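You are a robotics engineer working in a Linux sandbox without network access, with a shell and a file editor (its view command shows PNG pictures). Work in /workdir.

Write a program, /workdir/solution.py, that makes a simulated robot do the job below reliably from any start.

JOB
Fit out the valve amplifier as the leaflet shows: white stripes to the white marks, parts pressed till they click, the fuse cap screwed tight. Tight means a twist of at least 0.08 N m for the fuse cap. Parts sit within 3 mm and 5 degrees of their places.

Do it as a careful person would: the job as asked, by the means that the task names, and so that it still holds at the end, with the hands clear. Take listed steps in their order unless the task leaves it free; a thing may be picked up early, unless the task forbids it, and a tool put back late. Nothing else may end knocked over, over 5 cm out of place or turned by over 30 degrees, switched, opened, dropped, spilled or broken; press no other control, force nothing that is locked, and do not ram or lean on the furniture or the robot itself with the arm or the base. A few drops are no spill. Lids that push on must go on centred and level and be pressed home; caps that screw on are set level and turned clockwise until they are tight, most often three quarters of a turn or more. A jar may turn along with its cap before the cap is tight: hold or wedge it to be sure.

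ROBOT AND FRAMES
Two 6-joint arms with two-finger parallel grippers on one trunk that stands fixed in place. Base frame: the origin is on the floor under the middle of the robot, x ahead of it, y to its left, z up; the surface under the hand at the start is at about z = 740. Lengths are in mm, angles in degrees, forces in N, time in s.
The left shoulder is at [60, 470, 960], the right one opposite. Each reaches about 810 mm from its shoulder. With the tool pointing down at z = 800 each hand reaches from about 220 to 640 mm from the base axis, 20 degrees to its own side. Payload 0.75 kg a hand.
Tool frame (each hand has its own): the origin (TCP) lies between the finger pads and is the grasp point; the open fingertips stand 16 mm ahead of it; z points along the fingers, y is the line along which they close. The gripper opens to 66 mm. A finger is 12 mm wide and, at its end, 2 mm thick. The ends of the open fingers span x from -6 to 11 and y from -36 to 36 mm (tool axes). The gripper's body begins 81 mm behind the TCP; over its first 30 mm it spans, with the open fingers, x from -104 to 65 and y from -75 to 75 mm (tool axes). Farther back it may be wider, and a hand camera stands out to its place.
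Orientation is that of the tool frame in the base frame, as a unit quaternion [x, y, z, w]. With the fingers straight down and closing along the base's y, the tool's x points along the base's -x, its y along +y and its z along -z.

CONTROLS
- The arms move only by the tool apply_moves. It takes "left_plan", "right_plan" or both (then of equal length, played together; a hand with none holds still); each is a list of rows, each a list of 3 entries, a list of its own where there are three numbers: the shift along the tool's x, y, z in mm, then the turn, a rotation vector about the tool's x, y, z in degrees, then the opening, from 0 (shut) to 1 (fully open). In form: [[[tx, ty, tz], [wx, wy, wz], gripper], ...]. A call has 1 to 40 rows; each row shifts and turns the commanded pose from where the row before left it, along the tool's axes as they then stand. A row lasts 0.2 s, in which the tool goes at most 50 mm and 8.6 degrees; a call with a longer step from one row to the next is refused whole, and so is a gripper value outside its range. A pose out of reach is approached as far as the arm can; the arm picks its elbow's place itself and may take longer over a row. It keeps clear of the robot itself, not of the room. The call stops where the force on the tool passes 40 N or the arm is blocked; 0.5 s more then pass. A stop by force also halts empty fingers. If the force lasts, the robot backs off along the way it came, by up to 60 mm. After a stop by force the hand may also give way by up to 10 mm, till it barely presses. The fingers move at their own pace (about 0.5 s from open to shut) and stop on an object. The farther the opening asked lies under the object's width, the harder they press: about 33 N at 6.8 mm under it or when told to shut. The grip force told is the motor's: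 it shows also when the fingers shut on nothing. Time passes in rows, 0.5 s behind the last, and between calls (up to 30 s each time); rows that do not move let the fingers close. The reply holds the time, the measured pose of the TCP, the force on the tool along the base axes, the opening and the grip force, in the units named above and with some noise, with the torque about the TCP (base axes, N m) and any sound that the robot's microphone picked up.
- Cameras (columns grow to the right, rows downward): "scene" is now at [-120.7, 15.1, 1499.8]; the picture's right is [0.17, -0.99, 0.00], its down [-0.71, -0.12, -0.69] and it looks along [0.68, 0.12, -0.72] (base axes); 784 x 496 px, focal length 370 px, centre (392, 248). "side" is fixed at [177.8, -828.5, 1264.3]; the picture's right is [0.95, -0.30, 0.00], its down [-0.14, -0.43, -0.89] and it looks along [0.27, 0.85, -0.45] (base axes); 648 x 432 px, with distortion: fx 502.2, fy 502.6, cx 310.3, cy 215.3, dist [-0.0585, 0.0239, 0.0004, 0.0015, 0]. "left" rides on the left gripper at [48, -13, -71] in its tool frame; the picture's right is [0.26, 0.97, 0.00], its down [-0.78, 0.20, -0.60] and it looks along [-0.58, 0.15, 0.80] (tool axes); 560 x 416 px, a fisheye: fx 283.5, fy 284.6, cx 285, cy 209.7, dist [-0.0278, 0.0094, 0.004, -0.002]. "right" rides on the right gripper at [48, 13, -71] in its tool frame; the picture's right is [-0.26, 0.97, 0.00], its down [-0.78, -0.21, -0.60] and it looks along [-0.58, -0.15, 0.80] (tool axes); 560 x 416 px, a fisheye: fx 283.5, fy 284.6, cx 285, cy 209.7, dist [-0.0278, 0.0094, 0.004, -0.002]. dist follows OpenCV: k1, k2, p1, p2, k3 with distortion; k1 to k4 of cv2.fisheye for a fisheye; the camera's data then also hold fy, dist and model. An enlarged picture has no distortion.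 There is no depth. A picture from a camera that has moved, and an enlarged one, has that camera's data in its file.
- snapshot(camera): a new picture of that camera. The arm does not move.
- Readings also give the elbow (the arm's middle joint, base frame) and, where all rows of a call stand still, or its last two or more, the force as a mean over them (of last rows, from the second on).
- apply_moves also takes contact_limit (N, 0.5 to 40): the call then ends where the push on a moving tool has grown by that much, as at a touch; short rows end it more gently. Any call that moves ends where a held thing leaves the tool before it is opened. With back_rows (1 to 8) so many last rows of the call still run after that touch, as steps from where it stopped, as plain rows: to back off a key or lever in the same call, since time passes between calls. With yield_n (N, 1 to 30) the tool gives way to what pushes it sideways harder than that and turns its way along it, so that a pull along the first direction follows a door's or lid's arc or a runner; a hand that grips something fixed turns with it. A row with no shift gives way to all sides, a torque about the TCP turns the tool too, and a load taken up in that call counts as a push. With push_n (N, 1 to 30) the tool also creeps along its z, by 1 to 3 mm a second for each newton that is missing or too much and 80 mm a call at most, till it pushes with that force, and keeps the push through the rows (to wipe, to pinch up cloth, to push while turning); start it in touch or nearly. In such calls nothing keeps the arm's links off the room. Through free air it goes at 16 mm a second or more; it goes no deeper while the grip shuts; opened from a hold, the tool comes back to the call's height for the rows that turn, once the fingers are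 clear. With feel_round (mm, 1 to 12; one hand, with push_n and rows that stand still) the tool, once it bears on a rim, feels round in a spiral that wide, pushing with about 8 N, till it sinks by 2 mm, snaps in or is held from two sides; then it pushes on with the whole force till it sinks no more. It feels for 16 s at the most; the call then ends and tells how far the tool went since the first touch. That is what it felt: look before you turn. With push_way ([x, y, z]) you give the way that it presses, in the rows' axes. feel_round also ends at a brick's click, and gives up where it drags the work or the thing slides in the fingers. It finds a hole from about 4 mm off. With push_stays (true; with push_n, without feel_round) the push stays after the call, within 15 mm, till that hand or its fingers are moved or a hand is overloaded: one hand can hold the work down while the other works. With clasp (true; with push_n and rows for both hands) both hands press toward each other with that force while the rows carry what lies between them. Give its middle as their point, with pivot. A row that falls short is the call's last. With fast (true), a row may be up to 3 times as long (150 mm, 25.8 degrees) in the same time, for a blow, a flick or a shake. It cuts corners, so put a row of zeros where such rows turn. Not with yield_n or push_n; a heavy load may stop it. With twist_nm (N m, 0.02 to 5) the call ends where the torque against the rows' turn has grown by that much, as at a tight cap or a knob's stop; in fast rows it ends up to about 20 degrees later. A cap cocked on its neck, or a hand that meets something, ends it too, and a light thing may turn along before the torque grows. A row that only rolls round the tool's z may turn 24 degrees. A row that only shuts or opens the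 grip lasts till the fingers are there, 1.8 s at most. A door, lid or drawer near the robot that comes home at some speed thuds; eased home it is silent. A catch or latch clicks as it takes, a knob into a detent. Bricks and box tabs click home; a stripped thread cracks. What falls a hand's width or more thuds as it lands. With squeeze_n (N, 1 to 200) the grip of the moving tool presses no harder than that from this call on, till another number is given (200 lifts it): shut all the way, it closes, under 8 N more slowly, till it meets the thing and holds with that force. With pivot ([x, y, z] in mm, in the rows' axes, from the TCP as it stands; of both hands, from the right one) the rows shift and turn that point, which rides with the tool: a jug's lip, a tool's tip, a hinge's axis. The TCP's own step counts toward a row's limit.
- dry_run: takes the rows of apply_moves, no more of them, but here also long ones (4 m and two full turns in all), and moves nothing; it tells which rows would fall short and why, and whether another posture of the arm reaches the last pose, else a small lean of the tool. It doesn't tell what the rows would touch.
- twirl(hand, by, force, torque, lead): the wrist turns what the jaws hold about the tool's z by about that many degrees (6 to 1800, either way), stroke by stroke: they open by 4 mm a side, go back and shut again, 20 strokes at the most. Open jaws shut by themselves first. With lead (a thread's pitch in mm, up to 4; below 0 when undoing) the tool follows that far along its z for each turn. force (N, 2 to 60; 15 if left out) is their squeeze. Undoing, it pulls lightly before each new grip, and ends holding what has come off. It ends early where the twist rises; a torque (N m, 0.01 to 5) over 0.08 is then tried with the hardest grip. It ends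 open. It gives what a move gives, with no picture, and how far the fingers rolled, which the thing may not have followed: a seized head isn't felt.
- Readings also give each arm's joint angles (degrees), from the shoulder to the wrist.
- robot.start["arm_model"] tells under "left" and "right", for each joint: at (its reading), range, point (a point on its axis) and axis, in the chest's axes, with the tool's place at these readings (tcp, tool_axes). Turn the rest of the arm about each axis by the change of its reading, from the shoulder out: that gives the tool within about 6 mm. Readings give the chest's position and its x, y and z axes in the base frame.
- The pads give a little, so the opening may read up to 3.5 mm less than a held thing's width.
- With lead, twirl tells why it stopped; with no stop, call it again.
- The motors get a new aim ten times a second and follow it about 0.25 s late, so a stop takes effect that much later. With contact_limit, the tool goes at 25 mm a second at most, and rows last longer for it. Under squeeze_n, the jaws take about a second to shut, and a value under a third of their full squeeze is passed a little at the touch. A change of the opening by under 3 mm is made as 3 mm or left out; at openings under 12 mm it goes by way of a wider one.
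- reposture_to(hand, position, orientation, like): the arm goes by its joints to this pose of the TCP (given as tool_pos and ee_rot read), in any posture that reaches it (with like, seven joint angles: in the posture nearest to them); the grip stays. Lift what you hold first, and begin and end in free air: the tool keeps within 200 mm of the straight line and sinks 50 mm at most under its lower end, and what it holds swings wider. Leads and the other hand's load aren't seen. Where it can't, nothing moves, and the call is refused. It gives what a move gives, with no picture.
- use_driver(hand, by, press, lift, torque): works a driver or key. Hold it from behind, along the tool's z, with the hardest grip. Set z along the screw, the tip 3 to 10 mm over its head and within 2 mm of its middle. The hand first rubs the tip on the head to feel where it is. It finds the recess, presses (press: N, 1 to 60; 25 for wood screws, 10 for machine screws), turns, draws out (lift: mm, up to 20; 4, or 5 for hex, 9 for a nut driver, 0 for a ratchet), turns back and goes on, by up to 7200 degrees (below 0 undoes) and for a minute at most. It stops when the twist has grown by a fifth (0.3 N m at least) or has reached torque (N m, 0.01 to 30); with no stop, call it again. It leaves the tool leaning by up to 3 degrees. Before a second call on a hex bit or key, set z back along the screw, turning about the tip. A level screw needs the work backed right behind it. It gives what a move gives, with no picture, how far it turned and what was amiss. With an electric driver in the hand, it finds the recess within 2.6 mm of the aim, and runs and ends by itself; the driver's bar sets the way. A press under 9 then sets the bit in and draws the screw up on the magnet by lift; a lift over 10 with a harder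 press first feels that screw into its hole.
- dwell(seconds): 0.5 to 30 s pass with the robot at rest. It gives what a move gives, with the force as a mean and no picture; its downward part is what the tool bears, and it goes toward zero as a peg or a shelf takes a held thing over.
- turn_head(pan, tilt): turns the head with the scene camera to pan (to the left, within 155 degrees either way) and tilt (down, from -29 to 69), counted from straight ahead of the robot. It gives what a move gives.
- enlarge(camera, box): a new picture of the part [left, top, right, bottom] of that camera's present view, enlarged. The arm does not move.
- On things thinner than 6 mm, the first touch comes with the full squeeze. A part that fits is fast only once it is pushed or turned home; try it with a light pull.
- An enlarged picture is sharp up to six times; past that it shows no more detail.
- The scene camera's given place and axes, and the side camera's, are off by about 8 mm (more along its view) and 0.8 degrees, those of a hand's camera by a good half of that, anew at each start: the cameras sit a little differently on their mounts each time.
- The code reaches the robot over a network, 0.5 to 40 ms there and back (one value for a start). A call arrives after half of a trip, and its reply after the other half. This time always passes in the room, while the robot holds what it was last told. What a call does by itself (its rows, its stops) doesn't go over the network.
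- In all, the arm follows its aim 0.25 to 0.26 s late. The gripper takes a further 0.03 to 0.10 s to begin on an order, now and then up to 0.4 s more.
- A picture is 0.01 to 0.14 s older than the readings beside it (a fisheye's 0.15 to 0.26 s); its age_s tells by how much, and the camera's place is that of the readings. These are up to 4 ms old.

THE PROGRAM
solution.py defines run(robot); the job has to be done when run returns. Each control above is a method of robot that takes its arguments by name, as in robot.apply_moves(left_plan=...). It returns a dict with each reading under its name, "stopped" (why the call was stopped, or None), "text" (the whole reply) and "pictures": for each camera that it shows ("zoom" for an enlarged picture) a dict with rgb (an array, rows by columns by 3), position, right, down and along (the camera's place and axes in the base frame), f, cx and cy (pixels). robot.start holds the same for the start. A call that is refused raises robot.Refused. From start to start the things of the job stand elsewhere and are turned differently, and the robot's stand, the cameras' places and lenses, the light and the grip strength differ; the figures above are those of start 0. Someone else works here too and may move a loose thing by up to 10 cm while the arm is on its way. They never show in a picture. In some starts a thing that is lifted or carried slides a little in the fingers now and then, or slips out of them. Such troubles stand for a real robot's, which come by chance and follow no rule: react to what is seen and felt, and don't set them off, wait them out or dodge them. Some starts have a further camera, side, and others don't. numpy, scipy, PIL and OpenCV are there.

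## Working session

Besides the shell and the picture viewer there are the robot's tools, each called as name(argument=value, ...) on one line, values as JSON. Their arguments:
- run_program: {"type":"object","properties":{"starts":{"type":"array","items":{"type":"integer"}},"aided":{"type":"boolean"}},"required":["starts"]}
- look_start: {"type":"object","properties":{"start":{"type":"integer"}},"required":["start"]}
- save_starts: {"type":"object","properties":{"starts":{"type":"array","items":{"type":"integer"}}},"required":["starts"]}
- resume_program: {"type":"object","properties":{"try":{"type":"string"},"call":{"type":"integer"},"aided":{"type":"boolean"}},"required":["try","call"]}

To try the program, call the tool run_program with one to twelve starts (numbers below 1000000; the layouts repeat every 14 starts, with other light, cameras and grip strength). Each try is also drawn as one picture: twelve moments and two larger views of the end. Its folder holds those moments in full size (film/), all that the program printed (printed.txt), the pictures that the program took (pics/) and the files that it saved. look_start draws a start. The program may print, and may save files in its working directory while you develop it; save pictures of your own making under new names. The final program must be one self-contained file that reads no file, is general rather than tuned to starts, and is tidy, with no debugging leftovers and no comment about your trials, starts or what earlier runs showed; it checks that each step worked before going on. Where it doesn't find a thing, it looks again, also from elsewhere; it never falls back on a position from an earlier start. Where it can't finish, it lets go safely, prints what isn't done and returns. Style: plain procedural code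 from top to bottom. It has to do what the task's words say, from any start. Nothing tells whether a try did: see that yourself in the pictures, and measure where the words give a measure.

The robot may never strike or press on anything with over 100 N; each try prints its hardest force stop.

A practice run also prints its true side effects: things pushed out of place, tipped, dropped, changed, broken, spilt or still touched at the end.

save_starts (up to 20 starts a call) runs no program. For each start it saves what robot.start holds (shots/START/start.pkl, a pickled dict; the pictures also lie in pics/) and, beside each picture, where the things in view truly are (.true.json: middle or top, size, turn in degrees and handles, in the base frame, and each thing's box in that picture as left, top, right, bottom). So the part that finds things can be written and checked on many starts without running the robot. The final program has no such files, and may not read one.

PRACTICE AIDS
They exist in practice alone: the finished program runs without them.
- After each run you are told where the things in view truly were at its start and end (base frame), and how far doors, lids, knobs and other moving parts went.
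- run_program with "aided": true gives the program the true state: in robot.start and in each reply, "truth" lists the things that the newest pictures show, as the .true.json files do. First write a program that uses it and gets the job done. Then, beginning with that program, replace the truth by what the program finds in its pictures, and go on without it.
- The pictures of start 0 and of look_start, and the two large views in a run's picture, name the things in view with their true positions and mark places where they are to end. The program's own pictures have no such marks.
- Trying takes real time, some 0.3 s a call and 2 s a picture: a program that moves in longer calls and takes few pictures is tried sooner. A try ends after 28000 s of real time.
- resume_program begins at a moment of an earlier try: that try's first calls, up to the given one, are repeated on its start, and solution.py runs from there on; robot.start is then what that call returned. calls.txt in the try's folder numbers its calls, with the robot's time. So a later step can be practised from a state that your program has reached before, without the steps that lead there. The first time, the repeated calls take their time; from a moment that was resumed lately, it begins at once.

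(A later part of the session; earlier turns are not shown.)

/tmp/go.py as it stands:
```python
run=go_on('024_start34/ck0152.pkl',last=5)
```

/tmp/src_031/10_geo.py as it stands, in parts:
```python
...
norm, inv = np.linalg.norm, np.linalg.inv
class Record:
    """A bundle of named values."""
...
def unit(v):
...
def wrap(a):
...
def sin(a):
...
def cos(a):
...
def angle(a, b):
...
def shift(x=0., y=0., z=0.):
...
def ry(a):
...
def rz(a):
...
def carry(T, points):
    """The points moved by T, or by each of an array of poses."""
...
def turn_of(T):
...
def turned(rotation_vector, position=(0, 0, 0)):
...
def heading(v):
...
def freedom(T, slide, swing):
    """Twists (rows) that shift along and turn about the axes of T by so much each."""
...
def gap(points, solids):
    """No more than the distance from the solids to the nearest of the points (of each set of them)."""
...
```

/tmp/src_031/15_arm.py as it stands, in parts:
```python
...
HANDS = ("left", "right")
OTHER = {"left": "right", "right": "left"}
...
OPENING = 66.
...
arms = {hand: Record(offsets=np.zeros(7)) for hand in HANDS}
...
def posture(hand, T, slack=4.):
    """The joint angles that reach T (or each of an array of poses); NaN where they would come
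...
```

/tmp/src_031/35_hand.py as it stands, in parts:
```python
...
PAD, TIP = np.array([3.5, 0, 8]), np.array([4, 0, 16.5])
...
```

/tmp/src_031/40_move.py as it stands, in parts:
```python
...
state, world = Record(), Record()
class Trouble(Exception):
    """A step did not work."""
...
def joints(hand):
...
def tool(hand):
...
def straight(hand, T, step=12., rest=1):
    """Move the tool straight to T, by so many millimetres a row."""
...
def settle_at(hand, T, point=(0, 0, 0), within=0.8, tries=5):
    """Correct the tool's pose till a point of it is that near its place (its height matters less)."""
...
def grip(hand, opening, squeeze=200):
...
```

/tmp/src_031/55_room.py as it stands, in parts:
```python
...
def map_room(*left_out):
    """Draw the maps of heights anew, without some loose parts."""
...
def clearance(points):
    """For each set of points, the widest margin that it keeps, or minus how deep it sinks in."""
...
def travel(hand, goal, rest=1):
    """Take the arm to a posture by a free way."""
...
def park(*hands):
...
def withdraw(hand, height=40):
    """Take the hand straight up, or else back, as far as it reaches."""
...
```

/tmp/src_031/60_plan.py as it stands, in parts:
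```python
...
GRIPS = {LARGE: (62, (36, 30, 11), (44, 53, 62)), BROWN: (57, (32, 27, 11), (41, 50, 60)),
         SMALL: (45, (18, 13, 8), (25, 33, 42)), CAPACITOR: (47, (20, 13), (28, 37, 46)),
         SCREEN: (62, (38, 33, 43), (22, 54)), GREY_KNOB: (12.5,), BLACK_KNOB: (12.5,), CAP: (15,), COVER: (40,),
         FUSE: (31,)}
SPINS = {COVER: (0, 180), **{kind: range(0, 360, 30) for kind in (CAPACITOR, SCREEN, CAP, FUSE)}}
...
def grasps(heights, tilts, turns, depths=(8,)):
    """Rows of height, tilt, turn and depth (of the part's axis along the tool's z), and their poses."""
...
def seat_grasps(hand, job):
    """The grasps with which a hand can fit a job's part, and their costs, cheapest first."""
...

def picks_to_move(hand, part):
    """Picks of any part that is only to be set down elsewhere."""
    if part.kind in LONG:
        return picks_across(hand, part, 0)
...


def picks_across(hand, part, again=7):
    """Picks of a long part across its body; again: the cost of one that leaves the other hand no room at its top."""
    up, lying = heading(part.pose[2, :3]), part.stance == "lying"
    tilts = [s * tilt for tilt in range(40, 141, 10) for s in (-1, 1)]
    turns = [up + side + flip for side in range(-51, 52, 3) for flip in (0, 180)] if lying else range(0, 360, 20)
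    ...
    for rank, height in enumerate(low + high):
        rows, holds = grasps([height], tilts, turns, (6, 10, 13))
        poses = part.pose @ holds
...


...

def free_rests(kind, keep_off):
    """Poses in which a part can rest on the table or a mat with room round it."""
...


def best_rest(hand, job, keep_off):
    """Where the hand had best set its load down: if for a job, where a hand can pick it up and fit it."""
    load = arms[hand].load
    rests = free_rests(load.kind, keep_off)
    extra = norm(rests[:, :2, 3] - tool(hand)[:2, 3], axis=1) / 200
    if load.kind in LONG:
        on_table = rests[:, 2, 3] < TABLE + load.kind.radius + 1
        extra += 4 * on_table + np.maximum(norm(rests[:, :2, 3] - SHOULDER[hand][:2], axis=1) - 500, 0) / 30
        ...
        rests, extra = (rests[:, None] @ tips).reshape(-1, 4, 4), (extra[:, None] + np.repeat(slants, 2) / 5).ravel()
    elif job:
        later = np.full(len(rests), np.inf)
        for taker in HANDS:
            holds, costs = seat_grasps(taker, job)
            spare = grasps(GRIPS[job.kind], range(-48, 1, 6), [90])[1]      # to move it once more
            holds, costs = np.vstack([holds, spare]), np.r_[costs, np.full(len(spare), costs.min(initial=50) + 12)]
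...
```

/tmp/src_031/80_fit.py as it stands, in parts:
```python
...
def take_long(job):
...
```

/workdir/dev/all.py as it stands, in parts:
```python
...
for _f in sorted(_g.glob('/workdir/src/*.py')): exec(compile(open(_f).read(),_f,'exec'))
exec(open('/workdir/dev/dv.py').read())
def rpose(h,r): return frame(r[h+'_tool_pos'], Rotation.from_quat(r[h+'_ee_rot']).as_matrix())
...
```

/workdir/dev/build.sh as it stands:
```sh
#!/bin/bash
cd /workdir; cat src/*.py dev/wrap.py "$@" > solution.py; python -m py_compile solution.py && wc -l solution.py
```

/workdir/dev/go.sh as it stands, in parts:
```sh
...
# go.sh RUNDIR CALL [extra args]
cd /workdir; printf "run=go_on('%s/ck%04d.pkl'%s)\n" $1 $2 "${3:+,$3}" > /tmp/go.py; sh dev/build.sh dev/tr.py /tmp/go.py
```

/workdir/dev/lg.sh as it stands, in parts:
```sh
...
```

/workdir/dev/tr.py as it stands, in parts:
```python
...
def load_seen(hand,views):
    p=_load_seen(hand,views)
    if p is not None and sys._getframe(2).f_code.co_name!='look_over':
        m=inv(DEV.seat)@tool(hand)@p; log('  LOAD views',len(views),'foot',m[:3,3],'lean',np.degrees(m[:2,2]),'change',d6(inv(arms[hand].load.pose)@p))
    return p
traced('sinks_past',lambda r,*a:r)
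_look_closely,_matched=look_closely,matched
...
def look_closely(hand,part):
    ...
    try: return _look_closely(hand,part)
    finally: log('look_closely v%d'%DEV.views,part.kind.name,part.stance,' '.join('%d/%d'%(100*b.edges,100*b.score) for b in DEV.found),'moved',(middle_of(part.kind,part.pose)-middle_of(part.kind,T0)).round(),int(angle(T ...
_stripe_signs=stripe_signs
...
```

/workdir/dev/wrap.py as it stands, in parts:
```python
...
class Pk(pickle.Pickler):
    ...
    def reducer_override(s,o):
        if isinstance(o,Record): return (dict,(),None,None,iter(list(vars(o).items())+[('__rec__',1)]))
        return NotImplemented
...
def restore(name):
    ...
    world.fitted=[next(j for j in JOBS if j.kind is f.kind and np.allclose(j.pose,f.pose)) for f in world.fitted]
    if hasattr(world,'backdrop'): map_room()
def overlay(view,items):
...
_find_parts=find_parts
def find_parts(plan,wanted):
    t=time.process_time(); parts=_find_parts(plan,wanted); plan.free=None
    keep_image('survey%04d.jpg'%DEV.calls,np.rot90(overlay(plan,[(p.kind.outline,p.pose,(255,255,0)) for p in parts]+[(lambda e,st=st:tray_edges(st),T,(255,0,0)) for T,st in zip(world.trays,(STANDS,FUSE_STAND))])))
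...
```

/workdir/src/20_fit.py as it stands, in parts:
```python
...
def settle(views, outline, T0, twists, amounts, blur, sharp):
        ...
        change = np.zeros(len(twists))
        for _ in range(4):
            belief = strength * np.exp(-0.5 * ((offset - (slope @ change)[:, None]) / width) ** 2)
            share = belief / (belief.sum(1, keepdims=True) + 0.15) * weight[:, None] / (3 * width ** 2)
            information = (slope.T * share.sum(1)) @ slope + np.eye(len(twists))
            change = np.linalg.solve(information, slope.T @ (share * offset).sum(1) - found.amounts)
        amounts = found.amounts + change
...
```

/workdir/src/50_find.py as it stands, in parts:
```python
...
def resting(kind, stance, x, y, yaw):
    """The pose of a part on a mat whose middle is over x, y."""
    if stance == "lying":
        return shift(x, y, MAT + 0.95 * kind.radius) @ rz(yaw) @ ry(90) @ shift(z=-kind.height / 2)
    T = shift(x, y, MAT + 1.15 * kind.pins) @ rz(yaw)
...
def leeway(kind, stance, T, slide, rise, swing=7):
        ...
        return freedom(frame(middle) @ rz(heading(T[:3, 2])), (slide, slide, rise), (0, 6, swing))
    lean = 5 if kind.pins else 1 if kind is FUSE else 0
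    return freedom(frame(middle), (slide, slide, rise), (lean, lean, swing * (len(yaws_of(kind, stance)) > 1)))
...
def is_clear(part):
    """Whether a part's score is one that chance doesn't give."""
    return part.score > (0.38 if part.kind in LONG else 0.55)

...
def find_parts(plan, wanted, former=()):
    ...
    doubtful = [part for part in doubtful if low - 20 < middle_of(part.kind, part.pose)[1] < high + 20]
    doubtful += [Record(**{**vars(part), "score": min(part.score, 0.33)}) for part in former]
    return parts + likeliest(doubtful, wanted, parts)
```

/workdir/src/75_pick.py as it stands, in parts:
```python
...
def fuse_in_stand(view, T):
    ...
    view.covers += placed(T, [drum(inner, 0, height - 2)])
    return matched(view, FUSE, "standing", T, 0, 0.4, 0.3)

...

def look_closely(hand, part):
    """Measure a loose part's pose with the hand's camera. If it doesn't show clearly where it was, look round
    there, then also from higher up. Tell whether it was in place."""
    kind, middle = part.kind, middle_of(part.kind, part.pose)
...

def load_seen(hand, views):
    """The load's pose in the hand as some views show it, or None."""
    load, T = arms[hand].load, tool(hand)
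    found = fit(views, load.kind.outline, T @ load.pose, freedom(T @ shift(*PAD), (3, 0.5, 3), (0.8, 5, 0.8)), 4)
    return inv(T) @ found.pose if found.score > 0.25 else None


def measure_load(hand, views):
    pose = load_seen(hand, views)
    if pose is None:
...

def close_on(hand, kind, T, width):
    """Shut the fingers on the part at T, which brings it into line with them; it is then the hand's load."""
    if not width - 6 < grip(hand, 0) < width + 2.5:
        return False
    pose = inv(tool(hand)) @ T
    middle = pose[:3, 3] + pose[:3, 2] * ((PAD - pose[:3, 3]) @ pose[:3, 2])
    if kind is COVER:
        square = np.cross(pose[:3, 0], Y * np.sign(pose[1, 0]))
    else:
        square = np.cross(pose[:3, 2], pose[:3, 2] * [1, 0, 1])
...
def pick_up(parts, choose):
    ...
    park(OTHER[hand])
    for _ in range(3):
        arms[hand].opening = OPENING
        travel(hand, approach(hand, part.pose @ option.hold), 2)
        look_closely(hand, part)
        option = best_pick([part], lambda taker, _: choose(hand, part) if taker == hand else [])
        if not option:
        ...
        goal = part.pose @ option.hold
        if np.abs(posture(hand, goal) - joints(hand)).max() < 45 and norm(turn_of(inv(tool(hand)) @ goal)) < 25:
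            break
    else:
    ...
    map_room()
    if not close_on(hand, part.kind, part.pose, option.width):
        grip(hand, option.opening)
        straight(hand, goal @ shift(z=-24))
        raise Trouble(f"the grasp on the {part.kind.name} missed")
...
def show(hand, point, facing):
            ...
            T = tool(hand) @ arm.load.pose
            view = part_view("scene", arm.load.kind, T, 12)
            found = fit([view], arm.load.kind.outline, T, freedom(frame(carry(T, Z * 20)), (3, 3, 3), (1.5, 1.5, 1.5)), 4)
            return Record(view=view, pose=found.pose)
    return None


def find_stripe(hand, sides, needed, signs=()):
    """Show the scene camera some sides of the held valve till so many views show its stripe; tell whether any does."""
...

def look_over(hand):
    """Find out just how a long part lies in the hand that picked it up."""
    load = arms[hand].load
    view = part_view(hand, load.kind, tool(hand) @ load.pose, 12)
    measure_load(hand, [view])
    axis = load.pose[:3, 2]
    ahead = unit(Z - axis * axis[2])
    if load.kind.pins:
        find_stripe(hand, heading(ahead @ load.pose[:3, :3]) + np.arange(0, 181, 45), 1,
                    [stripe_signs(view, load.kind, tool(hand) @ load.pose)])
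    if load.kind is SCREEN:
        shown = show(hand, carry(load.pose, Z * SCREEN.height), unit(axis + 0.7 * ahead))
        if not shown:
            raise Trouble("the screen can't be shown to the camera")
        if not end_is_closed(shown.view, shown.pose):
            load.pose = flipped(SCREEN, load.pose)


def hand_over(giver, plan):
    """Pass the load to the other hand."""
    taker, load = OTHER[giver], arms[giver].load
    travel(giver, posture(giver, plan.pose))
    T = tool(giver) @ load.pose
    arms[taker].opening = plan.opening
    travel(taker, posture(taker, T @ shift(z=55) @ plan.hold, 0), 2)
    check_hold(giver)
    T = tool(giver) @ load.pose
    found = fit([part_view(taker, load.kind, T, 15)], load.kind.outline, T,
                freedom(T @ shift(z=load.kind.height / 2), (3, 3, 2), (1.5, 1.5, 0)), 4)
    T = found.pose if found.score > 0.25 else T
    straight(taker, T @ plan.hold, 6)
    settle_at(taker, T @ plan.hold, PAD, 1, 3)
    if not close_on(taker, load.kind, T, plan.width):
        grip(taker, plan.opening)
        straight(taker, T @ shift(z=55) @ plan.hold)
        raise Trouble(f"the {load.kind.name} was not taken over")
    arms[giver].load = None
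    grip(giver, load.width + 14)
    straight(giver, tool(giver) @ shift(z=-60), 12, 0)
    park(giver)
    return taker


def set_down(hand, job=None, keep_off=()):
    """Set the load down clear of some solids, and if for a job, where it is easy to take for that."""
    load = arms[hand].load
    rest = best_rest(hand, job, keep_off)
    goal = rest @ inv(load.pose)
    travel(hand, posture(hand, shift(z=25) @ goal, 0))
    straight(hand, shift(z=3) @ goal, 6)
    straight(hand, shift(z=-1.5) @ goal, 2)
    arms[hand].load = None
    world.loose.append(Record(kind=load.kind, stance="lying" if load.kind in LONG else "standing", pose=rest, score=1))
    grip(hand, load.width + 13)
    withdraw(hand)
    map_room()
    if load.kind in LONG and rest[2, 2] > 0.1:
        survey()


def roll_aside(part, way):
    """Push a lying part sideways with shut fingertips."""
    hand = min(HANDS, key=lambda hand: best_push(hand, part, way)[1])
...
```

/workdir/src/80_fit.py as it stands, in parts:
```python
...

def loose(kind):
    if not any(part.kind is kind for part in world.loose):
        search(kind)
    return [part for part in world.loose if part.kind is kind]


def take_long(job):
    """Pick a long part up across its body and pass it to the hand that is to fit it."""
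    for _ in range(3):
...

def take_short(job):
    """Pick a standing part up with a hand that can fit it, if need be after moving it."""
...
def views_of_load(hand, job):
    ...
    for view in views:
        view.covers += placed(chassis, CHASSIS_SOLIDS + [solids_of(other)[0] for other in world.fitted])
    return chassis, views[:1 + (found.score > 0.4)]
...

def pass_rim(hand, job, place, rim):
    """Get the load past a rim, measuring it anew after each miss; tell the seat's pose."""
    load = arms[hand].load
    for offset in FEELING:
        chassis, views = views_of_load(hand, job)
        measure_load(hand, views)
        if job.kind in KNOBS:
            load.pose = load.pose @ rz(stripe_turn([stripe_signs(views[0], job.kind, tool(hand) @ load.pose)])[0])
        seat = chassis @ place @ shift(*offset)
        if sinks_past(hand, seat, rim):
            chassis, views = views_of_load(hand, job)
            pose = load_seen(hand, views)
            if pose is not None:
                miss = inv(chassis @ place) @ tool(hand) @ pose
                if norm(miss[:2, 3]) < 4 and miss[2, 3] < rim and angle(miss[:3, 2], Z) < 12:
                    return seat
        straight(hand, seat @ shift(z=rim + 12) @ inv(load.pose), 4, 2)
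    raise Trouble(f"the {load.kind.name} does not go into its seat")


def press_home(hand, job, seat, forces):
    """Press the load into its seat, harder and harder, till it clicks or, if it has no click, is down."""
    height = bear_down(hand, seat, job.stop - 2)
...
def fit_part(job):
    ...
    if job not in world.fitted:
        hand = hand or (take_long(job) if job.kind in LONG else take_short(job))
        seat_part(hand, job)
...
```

```bash
cd /workdir; python dev/sv.py raw 031:53:229,237,262,270,278,25 031:49:48 031:43:204 w=400 c=4; sh dev/lg.sh 031 53 | grep -n "look_closely v2[2-9]" ; sh dev/lg.sh 031 49 | grep -A3 -B3 "look_closely v48"
```

```text
38:90.9 #48 look_closely v24 screen lying 64/56 64/56 64/56 64/56 moved [-0. -1. -1.] 0
43:112.2 #59 look_closely v25 grey knob standing 49/17 50/18 50/18 moved [1. -2. -1.] 0
593:1378.2 #771 look_closely v221 grey knob standing 44/17 44/17 44/17 moved [-0. -0. -2.] 0
595:1382.2 #773 look_closely v222 grey knob standing 58/18 57/18 57/18 moved [1. -0. -1.] 0
626:1419.2 #805 look_closely v229 grey knob standing 27/8 27/8 27/8 moved [0. 0. 0.] 0
636:1432.2 #817 look_closely v237 grey knob standing 20/6 22/7 22/7 moved [0. 0. 0.] 0
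663:1490.3 #860 look_closely v262 grey knob standing 25/8 22/6 22/6 moved [0. 0. 0.] 0
673:1502.5 #872 look_closely v270 grey knob standing 20/6 20/6 20/6 moved [0. 0. 0.] 0
683:1515.5 #884 look_closely v278 grey knob standing 20/6 moved [0. 0. 0.] 0
693:1528.5 #896 look_closely v286 grey knob standing 21/6 12/3 12/3 moved [0. 0. 0.] 0
229.7 #131 ======== JOB 0 transformer cover
229.7 #131 CHECKPOINT job 0
229.7 #131 make_room [] 
251.4 #133 look_closely v48 transformer cover standing 47/27 47/27 47/27 moved [-3. 3. -4.] 0
258.8 #137 close_on ['right', (58.0)] (True, 58.8)
260.8 #138 pick_up [] ('transformer cover', 'right', 'z40 t-24 turn175', 'cost 7.5', True, ([660.8, -194.2, 742.4]), 'q', ([19. , 65.5, 30.1, 20.8, 67.2, -77.9])) cpu 2.0
260.8 #138 CHECKPOINT taken
```

View /workdir/view/a.png

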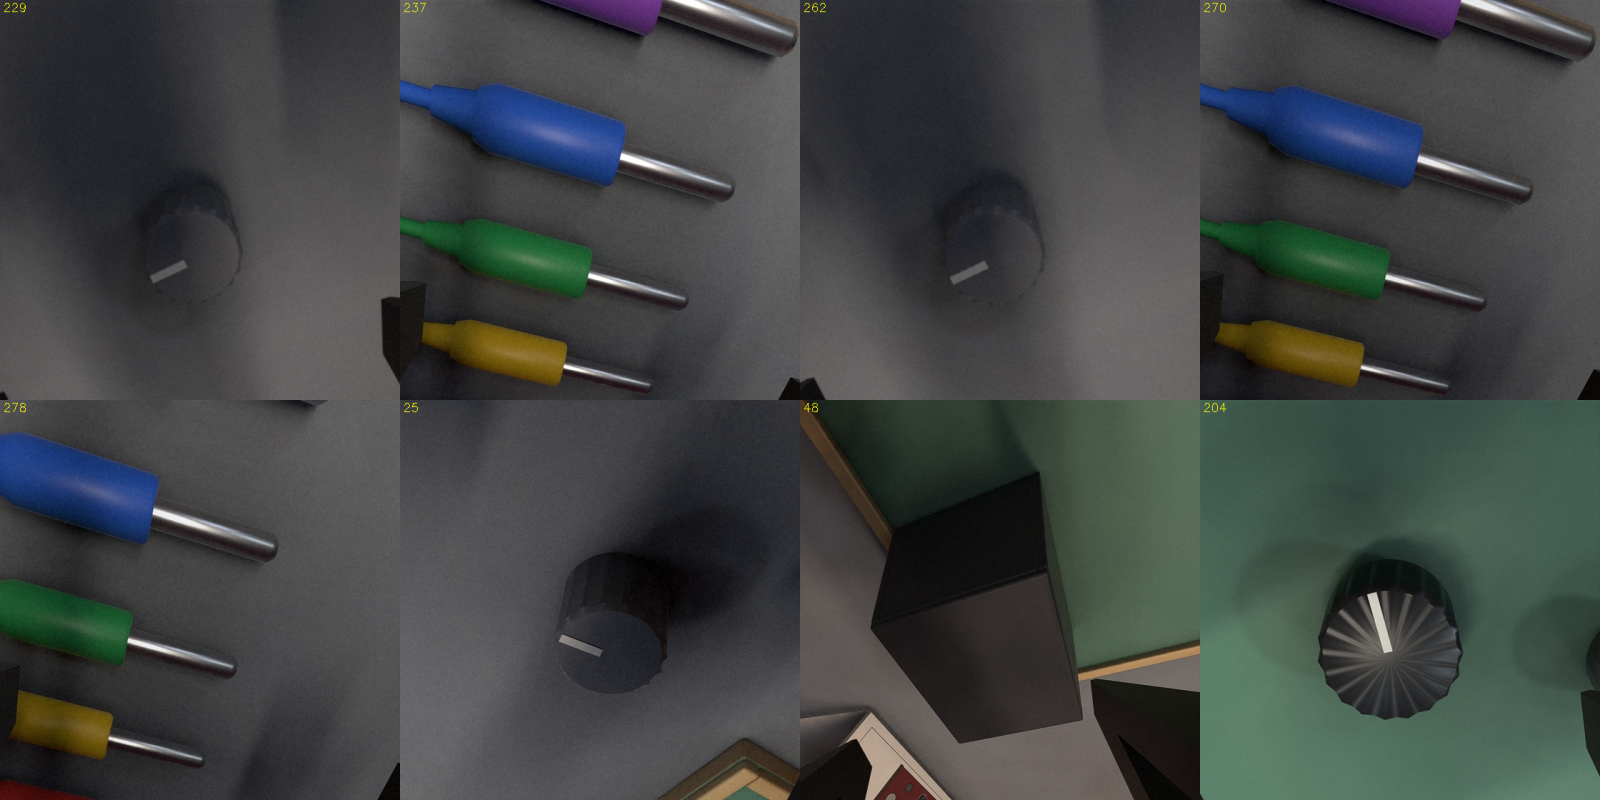

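```bash
cd /workdir; cat > /tmp/ed6.py <<'EOF'
import sys; sys.path.insert(0,'/workdir/dev')
from sub import *
F='src/50_find.py'
sub(F,"lean = 5 if kind.pins else 1 if kind is FUSE else 0","lean = 5 if kind.pins else 2 if kind is COVER else 0.7")
sub(F,'''    return part.score > (0.38 if part.kind in LONG else 0.55)''','''    return part.score > (0.38 if part.kind in LONG else 0.55) or part.edges > 0.7 and part.score > 0.35''')
sub(F,'''Record(**{**vars(part), "score": min(part.score, 0.33)})''','''Record(**{**vars(part), "score": 0.33})''')
P='src/75_pick.py'
sub(P,'''    return matched(view, FUSE, "standing", T, 0, 0.4, 0.3)''','''    fuse = matched(view, FUSE, "standing", T, 0, 0.4, 0.3)
    fuse.score += 0.45 * (fuse.edges > 0.25)
    return fuse''')
redef(P,'load_seen','''
def load_seen(hand, views):
    """The load's pose in the hand as some views show it, and the score of that."""
    load, T = arms[hand].load, tool(hand)
    twists = np.vstack([freedom(T @ shift(*PAD), (3, 0.5, 3), (0.8, 5, 0.8)),
                        freedom(T @ load.pose, (0, 0, 0), (0, 0, 4 * (load.kind in KNOBS)))])
    found = fit(views, load.kind.outline, T @ load.pose, twists, 4)
    return inv(T) @ found.pose, found.score
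''')
redef(P,'measure_load','''
def differs(kind, A, B, slide, swing):
    return norm(middle_of(kind, A) - middle_of(kind, B)) > slide or angle(A[:3, 2], B[:3, 2]) > swing


def lies_as_it_did(hand):
    """Measure the load anew with its hand's camera; tell whether that shows it much as before."""
    check_hold(hand)
    load = arms[hand].load
    view = part_view(hand, load.kind, tool(hand) @ load.pose, 12)
    pose, score = load_seen(hand, [view])
    same = score > load.score - 0.15 and not differs(load.kind, pose, load.pose, 6, 8)
    load.pose, load.score, load.view = pose if score > 0.25 else load.pose, score, view
    return same


def between_pads(kind, pose):
    """A part's pose in the hand, brought into line with the pads."""
    middle = pose[:3, 3] + pose[:3, 2] * ((PAD - pose[:3, 3]) @ pose[:3, 2])
    if kind is COVER:
        square = np.cross(pose[:3, 0], Y * np.sign(pose[1, 0]))
    else:
        square = np.cross(pose[:3, 2], pose[:3, 2] * [1, 0, 1])
    return shift(*middle * [1, 0, 1]) @ turned(np.degrees(square)) @ shift(*-middle) @ pose
''')
redef(P,'close_on','''
def close_on(hand, kind, T, width):
    """Shut the fingers on the part at T; it is then the hand's load."""
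    if not max(width - 6, 1) < grip(hand, 0) < width + 2.5:
        return False
    pose = between_pads(kind, inv(tool(hand)) @ T)
    arms[hand].load = Record(kind=kind, pose=pose, width=arms[hand].width, tries=0, score=0)
    return True
''')
sub(P,'''    for _ in range(3):
        arms[hand].opening = OPENING
        travel(hand, approach(hand, part.pose @ option.hold), 2)
        look_closely(hand, part)
''','''    for _ in range(4):
        arms[hand].opening = OPENING
        travel(hand, approach(hand, part.pose @ option.hold), 2)
        in_place = look_closely(hand, part)
''')
sub(P,'''        if np.abs(posture(hand, goal) - joints(hand)).max() < 45 and norm(turn_of(inv(tool(hand)) @ goal)) < 25:
            break''','''        step = inv(tool(hand)) @ goal
        if in_place and np.abs(posture(hand, goal) - joints(hand)).max() < 45 and norm(turn_of(step)) < 25 and norm(step[:3, 3]) < 95:
            break''')
sub(P,'''    if not close_on(hand, part.kind, part.pose, option.width):
        grip(hand, option.opening)
''','''    held = close_on(hand, part.kind, part.pose, option.width)
    if not held or part.kind is FUSE:
        world.refuted.append(part)
    if not held:
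        grip(hand, option.opening)
''')
sub(P,'''            view = part_view("scene", arm.load.kind, T, 12)
''','''            view = part_view("scene", arm.load.kind, T, 18)
''')
sub(P,'''            return Record(view=view, pose=found.pose)
''','''            return Record(view=view, pose=found.pose, score=found.score)
''')
redef(P,'find_stripe','''
def show_side(hand, side):
    load = arms[hand].load
    return show(hand, carry(load.pose, 10 * Z), load.pose[:3, :3] @ (sin(side), -cos(side), -0.2))


def find_stripe(hand, sides, needed, shown=(), signs=()):
    """Show the scene camera sides of the held valve till so many views show its stripe; if none does, go by its pins."""
    load, sides, shown = arms[hand].load, list(sides), list(shown)
    signs = [np.full(len(TURNS), np.nan), *signs, *(stripe_signs(s.view, load.kind, s.pose) for s in shown)]
    turn, views = stripe_turn(signs)
    while sides and views < needed:
        side = min(sides, key=lambda side: abs(wrap(side - turn)))
        sides.remove(side)
        new = (not views or abs(wrap(side - turn)) < 70) and show_side(hand, side)
        if new:
            shown.append(new)
            signs.append(stripe_signs(new.view, load.kind, new.pose))
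            turn, views = stripe_turn(signs)
    if not views and shown:
        turn = TURNS[sum(pin_signs(s.view, load.kind, s.pose) for s in shown).argmax()]
    load.pose = load.pose @ rz(turn)
    return views > 0


def find_load(hand):
    """Find the load anew with the scene camera: it may have swung between the pads or lie the other way round."""
    load, pad = arms[hand].load, tool(hand) @ shift(*PAD)
    view = look("scene", ball(pad[:3, 3], load.kind.height))
    guesses = [pad @ ry(swing) @ shift(*-PAD) @ load.pose for swing in range(0, 360, 12)]
    found = [fit([view], load.kind.outline, T, freedom(pad, (6, 3, 6), (1.5, 5, 1.5)), 3)
             for T in guesses + [tool(hand) @ flipped(load.kind, load.pose)]]
    best = max(found, key=lambda f: f.support * (1 - 0.25 / max(f.score, 0.01)))
    load.pose = between_pads(load.kind, inv(tool(hand)) @ best.pose)
''')
redef(P,'look_over','''
def look_over(hand):
    """Find out just how a long part lies in the hand that picked it up."""
    load = arms[hand].load
    for _ in range(2):
        lies_as_it_did(hand)
        signs = [stripe_signs(load.view, load.kind, tool(hand) @ load.pose)] if load.kind.pins else []
        ahead = unit(Z - load.pose[:3, 2] * load.pose[2, 2])
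        sides = list(heading(ahead @ load.pose[:3, :3]) + np.array([45, 135, 0, 180, 90]))
        shown = None
        while sides and not shown:
            shown = show_side(hand, sides.pop(0))
        if not shown or shown.score > 0.47:
            break
        find_load(hand)
    if load.kind.pins:
        find_stripe(hand, sides, 1, [shown] * bool(shown), signs)
    if load.kind is SCREEN:
        shown = show(hand, carry(load.pose, Z * SCREEN.height), unit(load.pose[:3, 2] + 0.7 * ahead))
        if not shown:
            raise Trouble("the screen can't be shown to the camera")
        if not end_is_closed(shown.view, shown.pose):
            load.pose = flipped(SCREEN, load.pose)
''')
redef(P,'hand_over','''
def hand_over(giver, plan):
    """Pass the load, which is at the meeting place, to the other hand."""
    taker, load = OTHER[giver], arms[giver].load
    T = tool(giver) @ load.pose
    arms[taker].opening = plan.opening
    travel(taker, posture(taker, T @ shift(z=55) @ plan.hold, 0), 2)
    check_hold(giver)
    T = tool(giver) @ load.pose
    found = fit([part_view(taker, load.kind, T, 15)], load.kind.outline, T,
                freedom(T @ shift(z=load.kind.height / 2), (3, 3, 2), (1.5, 1.5, 0)), 4)
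    T = found.pose if found.score > 0.25 else T
    straight(taker, T @ plan.hold, 6)
    settle_at(taker, T @ plan.hold, PAD, 1, 3)
    if not close_on(taker, load.kind, T, plan.width):
        grip(taker, plan.opening)
        straight(taker, T @ shift(z=55) @ plan.hold)
        raise Trouble(f"the {load.kind.name} was not taken over")
    arms[giver].load = None
    grip(giver, load.width + 14)
    straight(giver, tool(giver) @ shift(z=-60), 12, 0)
    park(giver)


def pass_on(giver, job):
    """Pass the load into a grasp with which the other hand can fit it; tell whether there was a way."""
    for _ in range(3):
        if job.kind in LONG:
            look_over(giver)
        plan = plan_handover(giver, job)
        if not plan:
            return False
        travel(giver, posture(giver, plan.pose), 2)
        if lies_as_it_did(giver):
            break
    hand_over(giver, plan)
    return True
''')
redef(P,'set_down','''
def set_down(hand, job=None, keep_off=()):
    """Set the load down clear of some solids, and if for a job, where it is easy to take for that."""
    load = arms[hand].load
    tilt = angle(load.pose[:3, 2], -Z)
    stance = "lying" if load.kind in LONG + [FUSE] or 60 < tilt < 135 else "standing" if tilt < 90 else "inverted"
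    rest = best_rest(hand, stance, job, keep_off)
    goal = rest @ inv(load.pose)
    travel(hand, posture(hand, shift(z=25) @ goal, 0))
    straight(hand, shift(z=3) @ goal, 6)
    straight(hand, shift(z=-1.2) @ goal, 2)
    arms[hand].load = None
    world.loose.append(Record(kind=load.kind, stance=stance, pose=rest, edges=0, score=1))
    grip(hand, load.width + 13)
    withdraw(hand)
    map_room()
    if stance == "lying" and rest[2, 2] > 0.1:
        survey()
''')
sub(P,'''    look_closely(hand, part)
    start, cost = best_push(hand, part, way)
    if cost < 30:''','''    in_place = look_closely(hand, part)
    start, cost = best_push(hand, part, way)
    if in_place and cost < 30:''')
G='src/60_plan.py'
sub(G,'''SCREEN: (62, (38, 33, 43), (22, 54)), GREY_KNOB: (12.5,), BLACK_KNOB: (12.5,), CAP: (15,), COVER: (40,),
         FUSE: (31,)}''','''SCREEN: (62, (38, 33, 43), (22, 54)), GREY_KNOB: (12.5, (5,), ()), BLACK_KNOB: (12.5, (5,), ()),
         CAP: (15, (7,), ()), FUSE: (31, (10, 5), (16,)), COVER: (40, (), ())}''')
sub(G,'''def picks_to_move(hand, part):
    """Picks of any part that is only to be set down elsewhere."""
    if part.kind in LONG:''','''def upright(part):
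    """Whether a part is one to take from above, as it is to be fitted."""
    return part.kind not in LONG and part.stance == "standing"


def picks_to_move(hand, part):
    """Picks of any part that is only to be set down elsewhere."""
    if not upright(part):''')
sub(G,'''    """Picks of a long part across its body; again: the cost of one that leaves the other hand no room at its top."""''',
'''    """Picks of a part across its body or by its foot; again: the cost of one that leaves no room at its top."""''')
sub(G,'''    tilts = [s * tilt for tilt in range(40, 141, 10) for s in (-1, 1)]''',
'''    tilts = [s * tilt for tilt in (range(140, 181, 10) if part.stance == "inverted" else range(40, 141, 10)) for s in (-1, 1)]''')
sub(G,'''grasps([height], tilts, turns, (6, 10, 13))''','''grasps([height], tilts, turns, (13, 14.5) if part.kind is FUSE else (6, 10, 13))''')
redef(G,'free_rests','''
def free_rests(kind, stance, keep_off):
    """Poses in which a part can rest on the table or a mat with room round it."""
    low, high = bench()
    places = np.array([shift(x, y, floor_under((x, y, 0)) - MAT) for x in range(290, 640, 25)
                       for y in np.arange(low + 50, high - 50, 25)])
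    rests = (places[:, None] @ np.array([resting(kind, stance, 0, 0, yaw) for yaw in range(0, 360, 30)])).reshape(-1, 4, 4)
    ground = carry(rests, kind.points[::2])
    ground[..., 2] = np.repeat(places[:, 2, 3], 12)[:, None] + MAT + 10
    free = clearance(ground) >= 20
    for solid in keep_off:
        free[free] = gap(ground[free], [solid]) > 15
    return rests[free]
''')
sub(G,'def best_rest(hand, job, keep_off):','def best_rest(hand, stance, job, keep_off):')
sub(G,'rests = free_rests(load.kind, keep_off)','rests = free_rests(load.kind, stance, keep_off)')
sub(G,'''    if load.kind in LONG:
        on_table''','''    if stance == "lying":
        on_table''')
sub(G,"    elif job:\n","    elif job and stance == \"standing\":\n")
sub(G,"grasps(GRIPS[job.kind], range(-48, 1, 6), [90])","grasps(GRIPS[job.kind][:1], range(-48, 1, 6), [90])")
H='src/80_fit.py'
redef(H,'loose','''
def loose(kind):
    """The loose parts of a kind; one that has fallen on the chassis comes first."""
    if not any(part.kind is kind for part in world.loose):
        search(kind)
    parts = [part for part in world.loose if part.kind is kind]
    return [part for part in parts if on_deck(kind, part.pose)] or parts
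''')
redef(H,'take_long','')
redef(H,'take_short','''
def take(job):
    """Get a part into a hand that can fit it: directly, by way of the other hand, or after setting it down anew."""
    seats = {hand: seat_grasps(hand, job) for hand in HANDS}
    for detour in (7, 14, 22, 30):
        def choose(hand, part):
            if not upright(part):
                return picks_across(hand, part)
            moves = picks_to_move(hand, part) if job.kind is not FUSE else []
            for option in moves:
                option.cost += seats[hand][1].min(initial=5) + detour
            return picks_to_fit(hand, part, seats[hand]) + moves

        make_room(loose(job.kind), choose)
        option = pick_up(loose(job.kind), choose)
        passed = not upright(option.part) and pass_on(option.hand, job)
        hand = OTHER[option.hand] if passed else option.hand
        if option.fits or passed and job.kind in LONG + [FUSE]:
            return hand
        set_down(hand, job)
    raise Trouble(f"no hand can fit the {job.kind.name}")
''')
sub(H,"hand = hand or (take_long(job) if job.kind in LONG else take_short(job))","hand = hand or take(job)")
redef(H,'pass_rim','''
def pass_rim(hand, job, place, rim):
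    """Get the load past a rim, measuring it anew after each miss; tell the seat's pose."""
    load = arms[hand].load
    for offset in FEELING:
        chassis, views = views_of_load(hand, job)
        pose, score = load_seen(hand, views)
        if score < 0.25:
            raise Trouble(f"the {load.kind.name} is not to be seen in the hand")
        shifted, load.pose = differs(load.kind, pose, load.pose, 12, 10), pose
        if shifted:
            raise Trouble(f"the {load.kind.name} has shifted in the hand")
        seat = chassis @ place @ shift(*offset)
        if sinks_past(hand, seat, rim):
            chassis, views = views_of_load(hand, job)
            pose, score = load_seen(hand, views)
            miss = inv(chassis @ place) @ tool(hand) @ pose
            if score > 0.25 and norm(miss[:2, 3]) < 4 and miss[2, 3] < rim and angle(miss[:3, 2], Z) < 12:
                return seat @ rz(-heading(miss[:3, 0]) * (load.kind in KNOBS))
        straight(hand, seat @ shift(z=rim + 12) @ inv(load.pose), 4, 2)
    raise Trouble(f"the {load.kind.name} does not go into its seat")
''')
sub(H,"CHASSIS_SOLIDS + [solids_of(other)[0] for other in world.fitted])","CHASSIS_SOLIDS + bodies(world.fitted))")
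T='dev/tr.py'
sub(T,'''    if p is not None and sys._getframe(2).f_code.co_name!='look_over':
        m=inv(DEV.seat)@tool(hand)@p;''','''    r=p; p=r[0]
    if sys._getframe(1).f_code.co_name=='pass_rim':
        m=inv(DEV.seat)@tool(hand)@p; log('  twist %.1f'%heading(m[:3,0])) if arms[hand].load.kind in KNOBS else 0;''')
sub(T,"'change',d6(inv(arms[hand].load.pose)@p))\n    return p","'change',d6(inv(arms[hand].load.pose)@p))\n    return r")
sub(T,"' '.join('%d/%d'%(100*b.edges,100*b.score) for b in DEV.found)","' '.join('%d/%d%s'%(100*b.edges,100*b.score,b.stance[0]) for b in sorted(DEV.found,key=lambda b:-b.score)[:3])")
sub(T,"traced('sinks_past',lambda r,*a:r)","traced('sinks_past',lambda r,*a:r); traced('lies_as_it_did',lambda r,h:(r,round(arms[h].load.score,2),hs(inv(arms[h].load.pose)))); traced('find_load',lambda r,h:hs(inv(arms[h].load.pose))); traced('look_down',lambda r,*a:bool(r))")
sub('dev/wrap.py',"def find_parts(plan,wanted):\n    t=time.process_time(); parts=_find_parts(plan,wanted)","def find_parts(plan,wanted,*a):\n    t=time.process_time(); parts=_find_parts(plan,wanted,*a)")
sub('dev/wrap.py',"    if hasattr(world,'backdrop'): map_room()","    if not hasattr(state,'gains'): state.gains=pickle.load(open(os.path.dirname(name)+'/gains.pkl','rb'))\n    for p in world.loose: p.edges=0\n    if hasattr(world,'backdrop'): map_room()")
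sub('dev/wrap.py',"        if isinstance(o,Record): return (dict,(),None,None,iter(list(vars(o).items())+[('__rec__',1)]))","        if isinstance(o,Record): return (dict,(),None,None,iter([kv for kv in vars(o).items() if kv[0]!='view']+[('__rec__',1)]))")
EOF
python /tmp/ed6.py; sh dev/build.sh dev/tr.py; cat src/*.py > /tmp/all.py; python -m pyflakes /tmp/all.py 2>&1 | head; grep -n "largest_patch\|measure_load\|take_long\|take_short" src/*.py dev/tr.py dev/wrap.py
```

```text
2806 solution.py
python3.13: No module named pyflakes
```

```bash
cd /workdir; wc -l src/*.py dev/*.py; ls runs | tail -12; cat dev/build.sh dev/go.sh dev/lg.sh
```

```text
   186 src/10_geo.py
    78 src/15_arm.py
   221 src/20_fit.py
    61 src/30_models.py
   135 src/32_parts.py
    33 src/35_hand.py
   150 src/40_move.py
   100 src/45_look.py
   300 src/50_find.py
   128 src/55_room.py
   270 src/60_plan.py
   150 src/65_start.py
   101 src/70_slide.py
   379 src/75_pick.py
   243 src/80_fit.py
    98 src/90_run.py
     7 dev/all.py
    63 dev/dv.py
    27 dev/e1.py
    21 dev/e2.py
    24 dev/e3.py
    33 dev/e4.py
    18 dev/e5.py
    22 dev/e6.py
    23 dev/e7.py
    39 dev/kin.py
    35 dev/lib0.py
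    66 dev/mock.py
    13 dev/mont.py
    53 dev/mv0.py
    48 dev/mv1.py
    36 dev/off.py
     8 dev/sub.py
    13 dev/sum.py
    25 dev/sv.py
    61 dev/tr.py
   112 dev/wrap.py
    68 dev/x0.py
    46 dev/x1.py
    14 dev/y1.py
    20 dev/y2.py
     9 dev/y3.py
    20 dev/z1.py
  3557 total
026_start30
027_start30
028_start30
029_start30
030_start34
031_start43
031_start46
031_start47
031_start49
031_start50
031_start53
031_start54
#!/bin/bash
cd /workdir; cat src/*.py dev/wrap.py "$@" > solution.py; python -m py_compile solution.py && wc -l solution.py
#!/bin/bash
# go.sh RUNDIR CALL [extra args]
cd /workdir; printf "run=go_on('%s/ck%04d.pkl'%s)\n" $1 $2 "${3:+,$3}" > /tmp/go.py; sh dev/build.sh dev/tr.py /tmp/go.py
#!/bin/bash
# lg.sh run start [grep]  : short log
cd /workdir; cat runs/$1_start$2/out.txt | sed 's/np.float64//g; s/array//g; s/ cpu 0\..//; s/  */ /g; s/\[ /[/g; s/ \]/]/g; s/^ //' | cut -c1-${W:-190}
```

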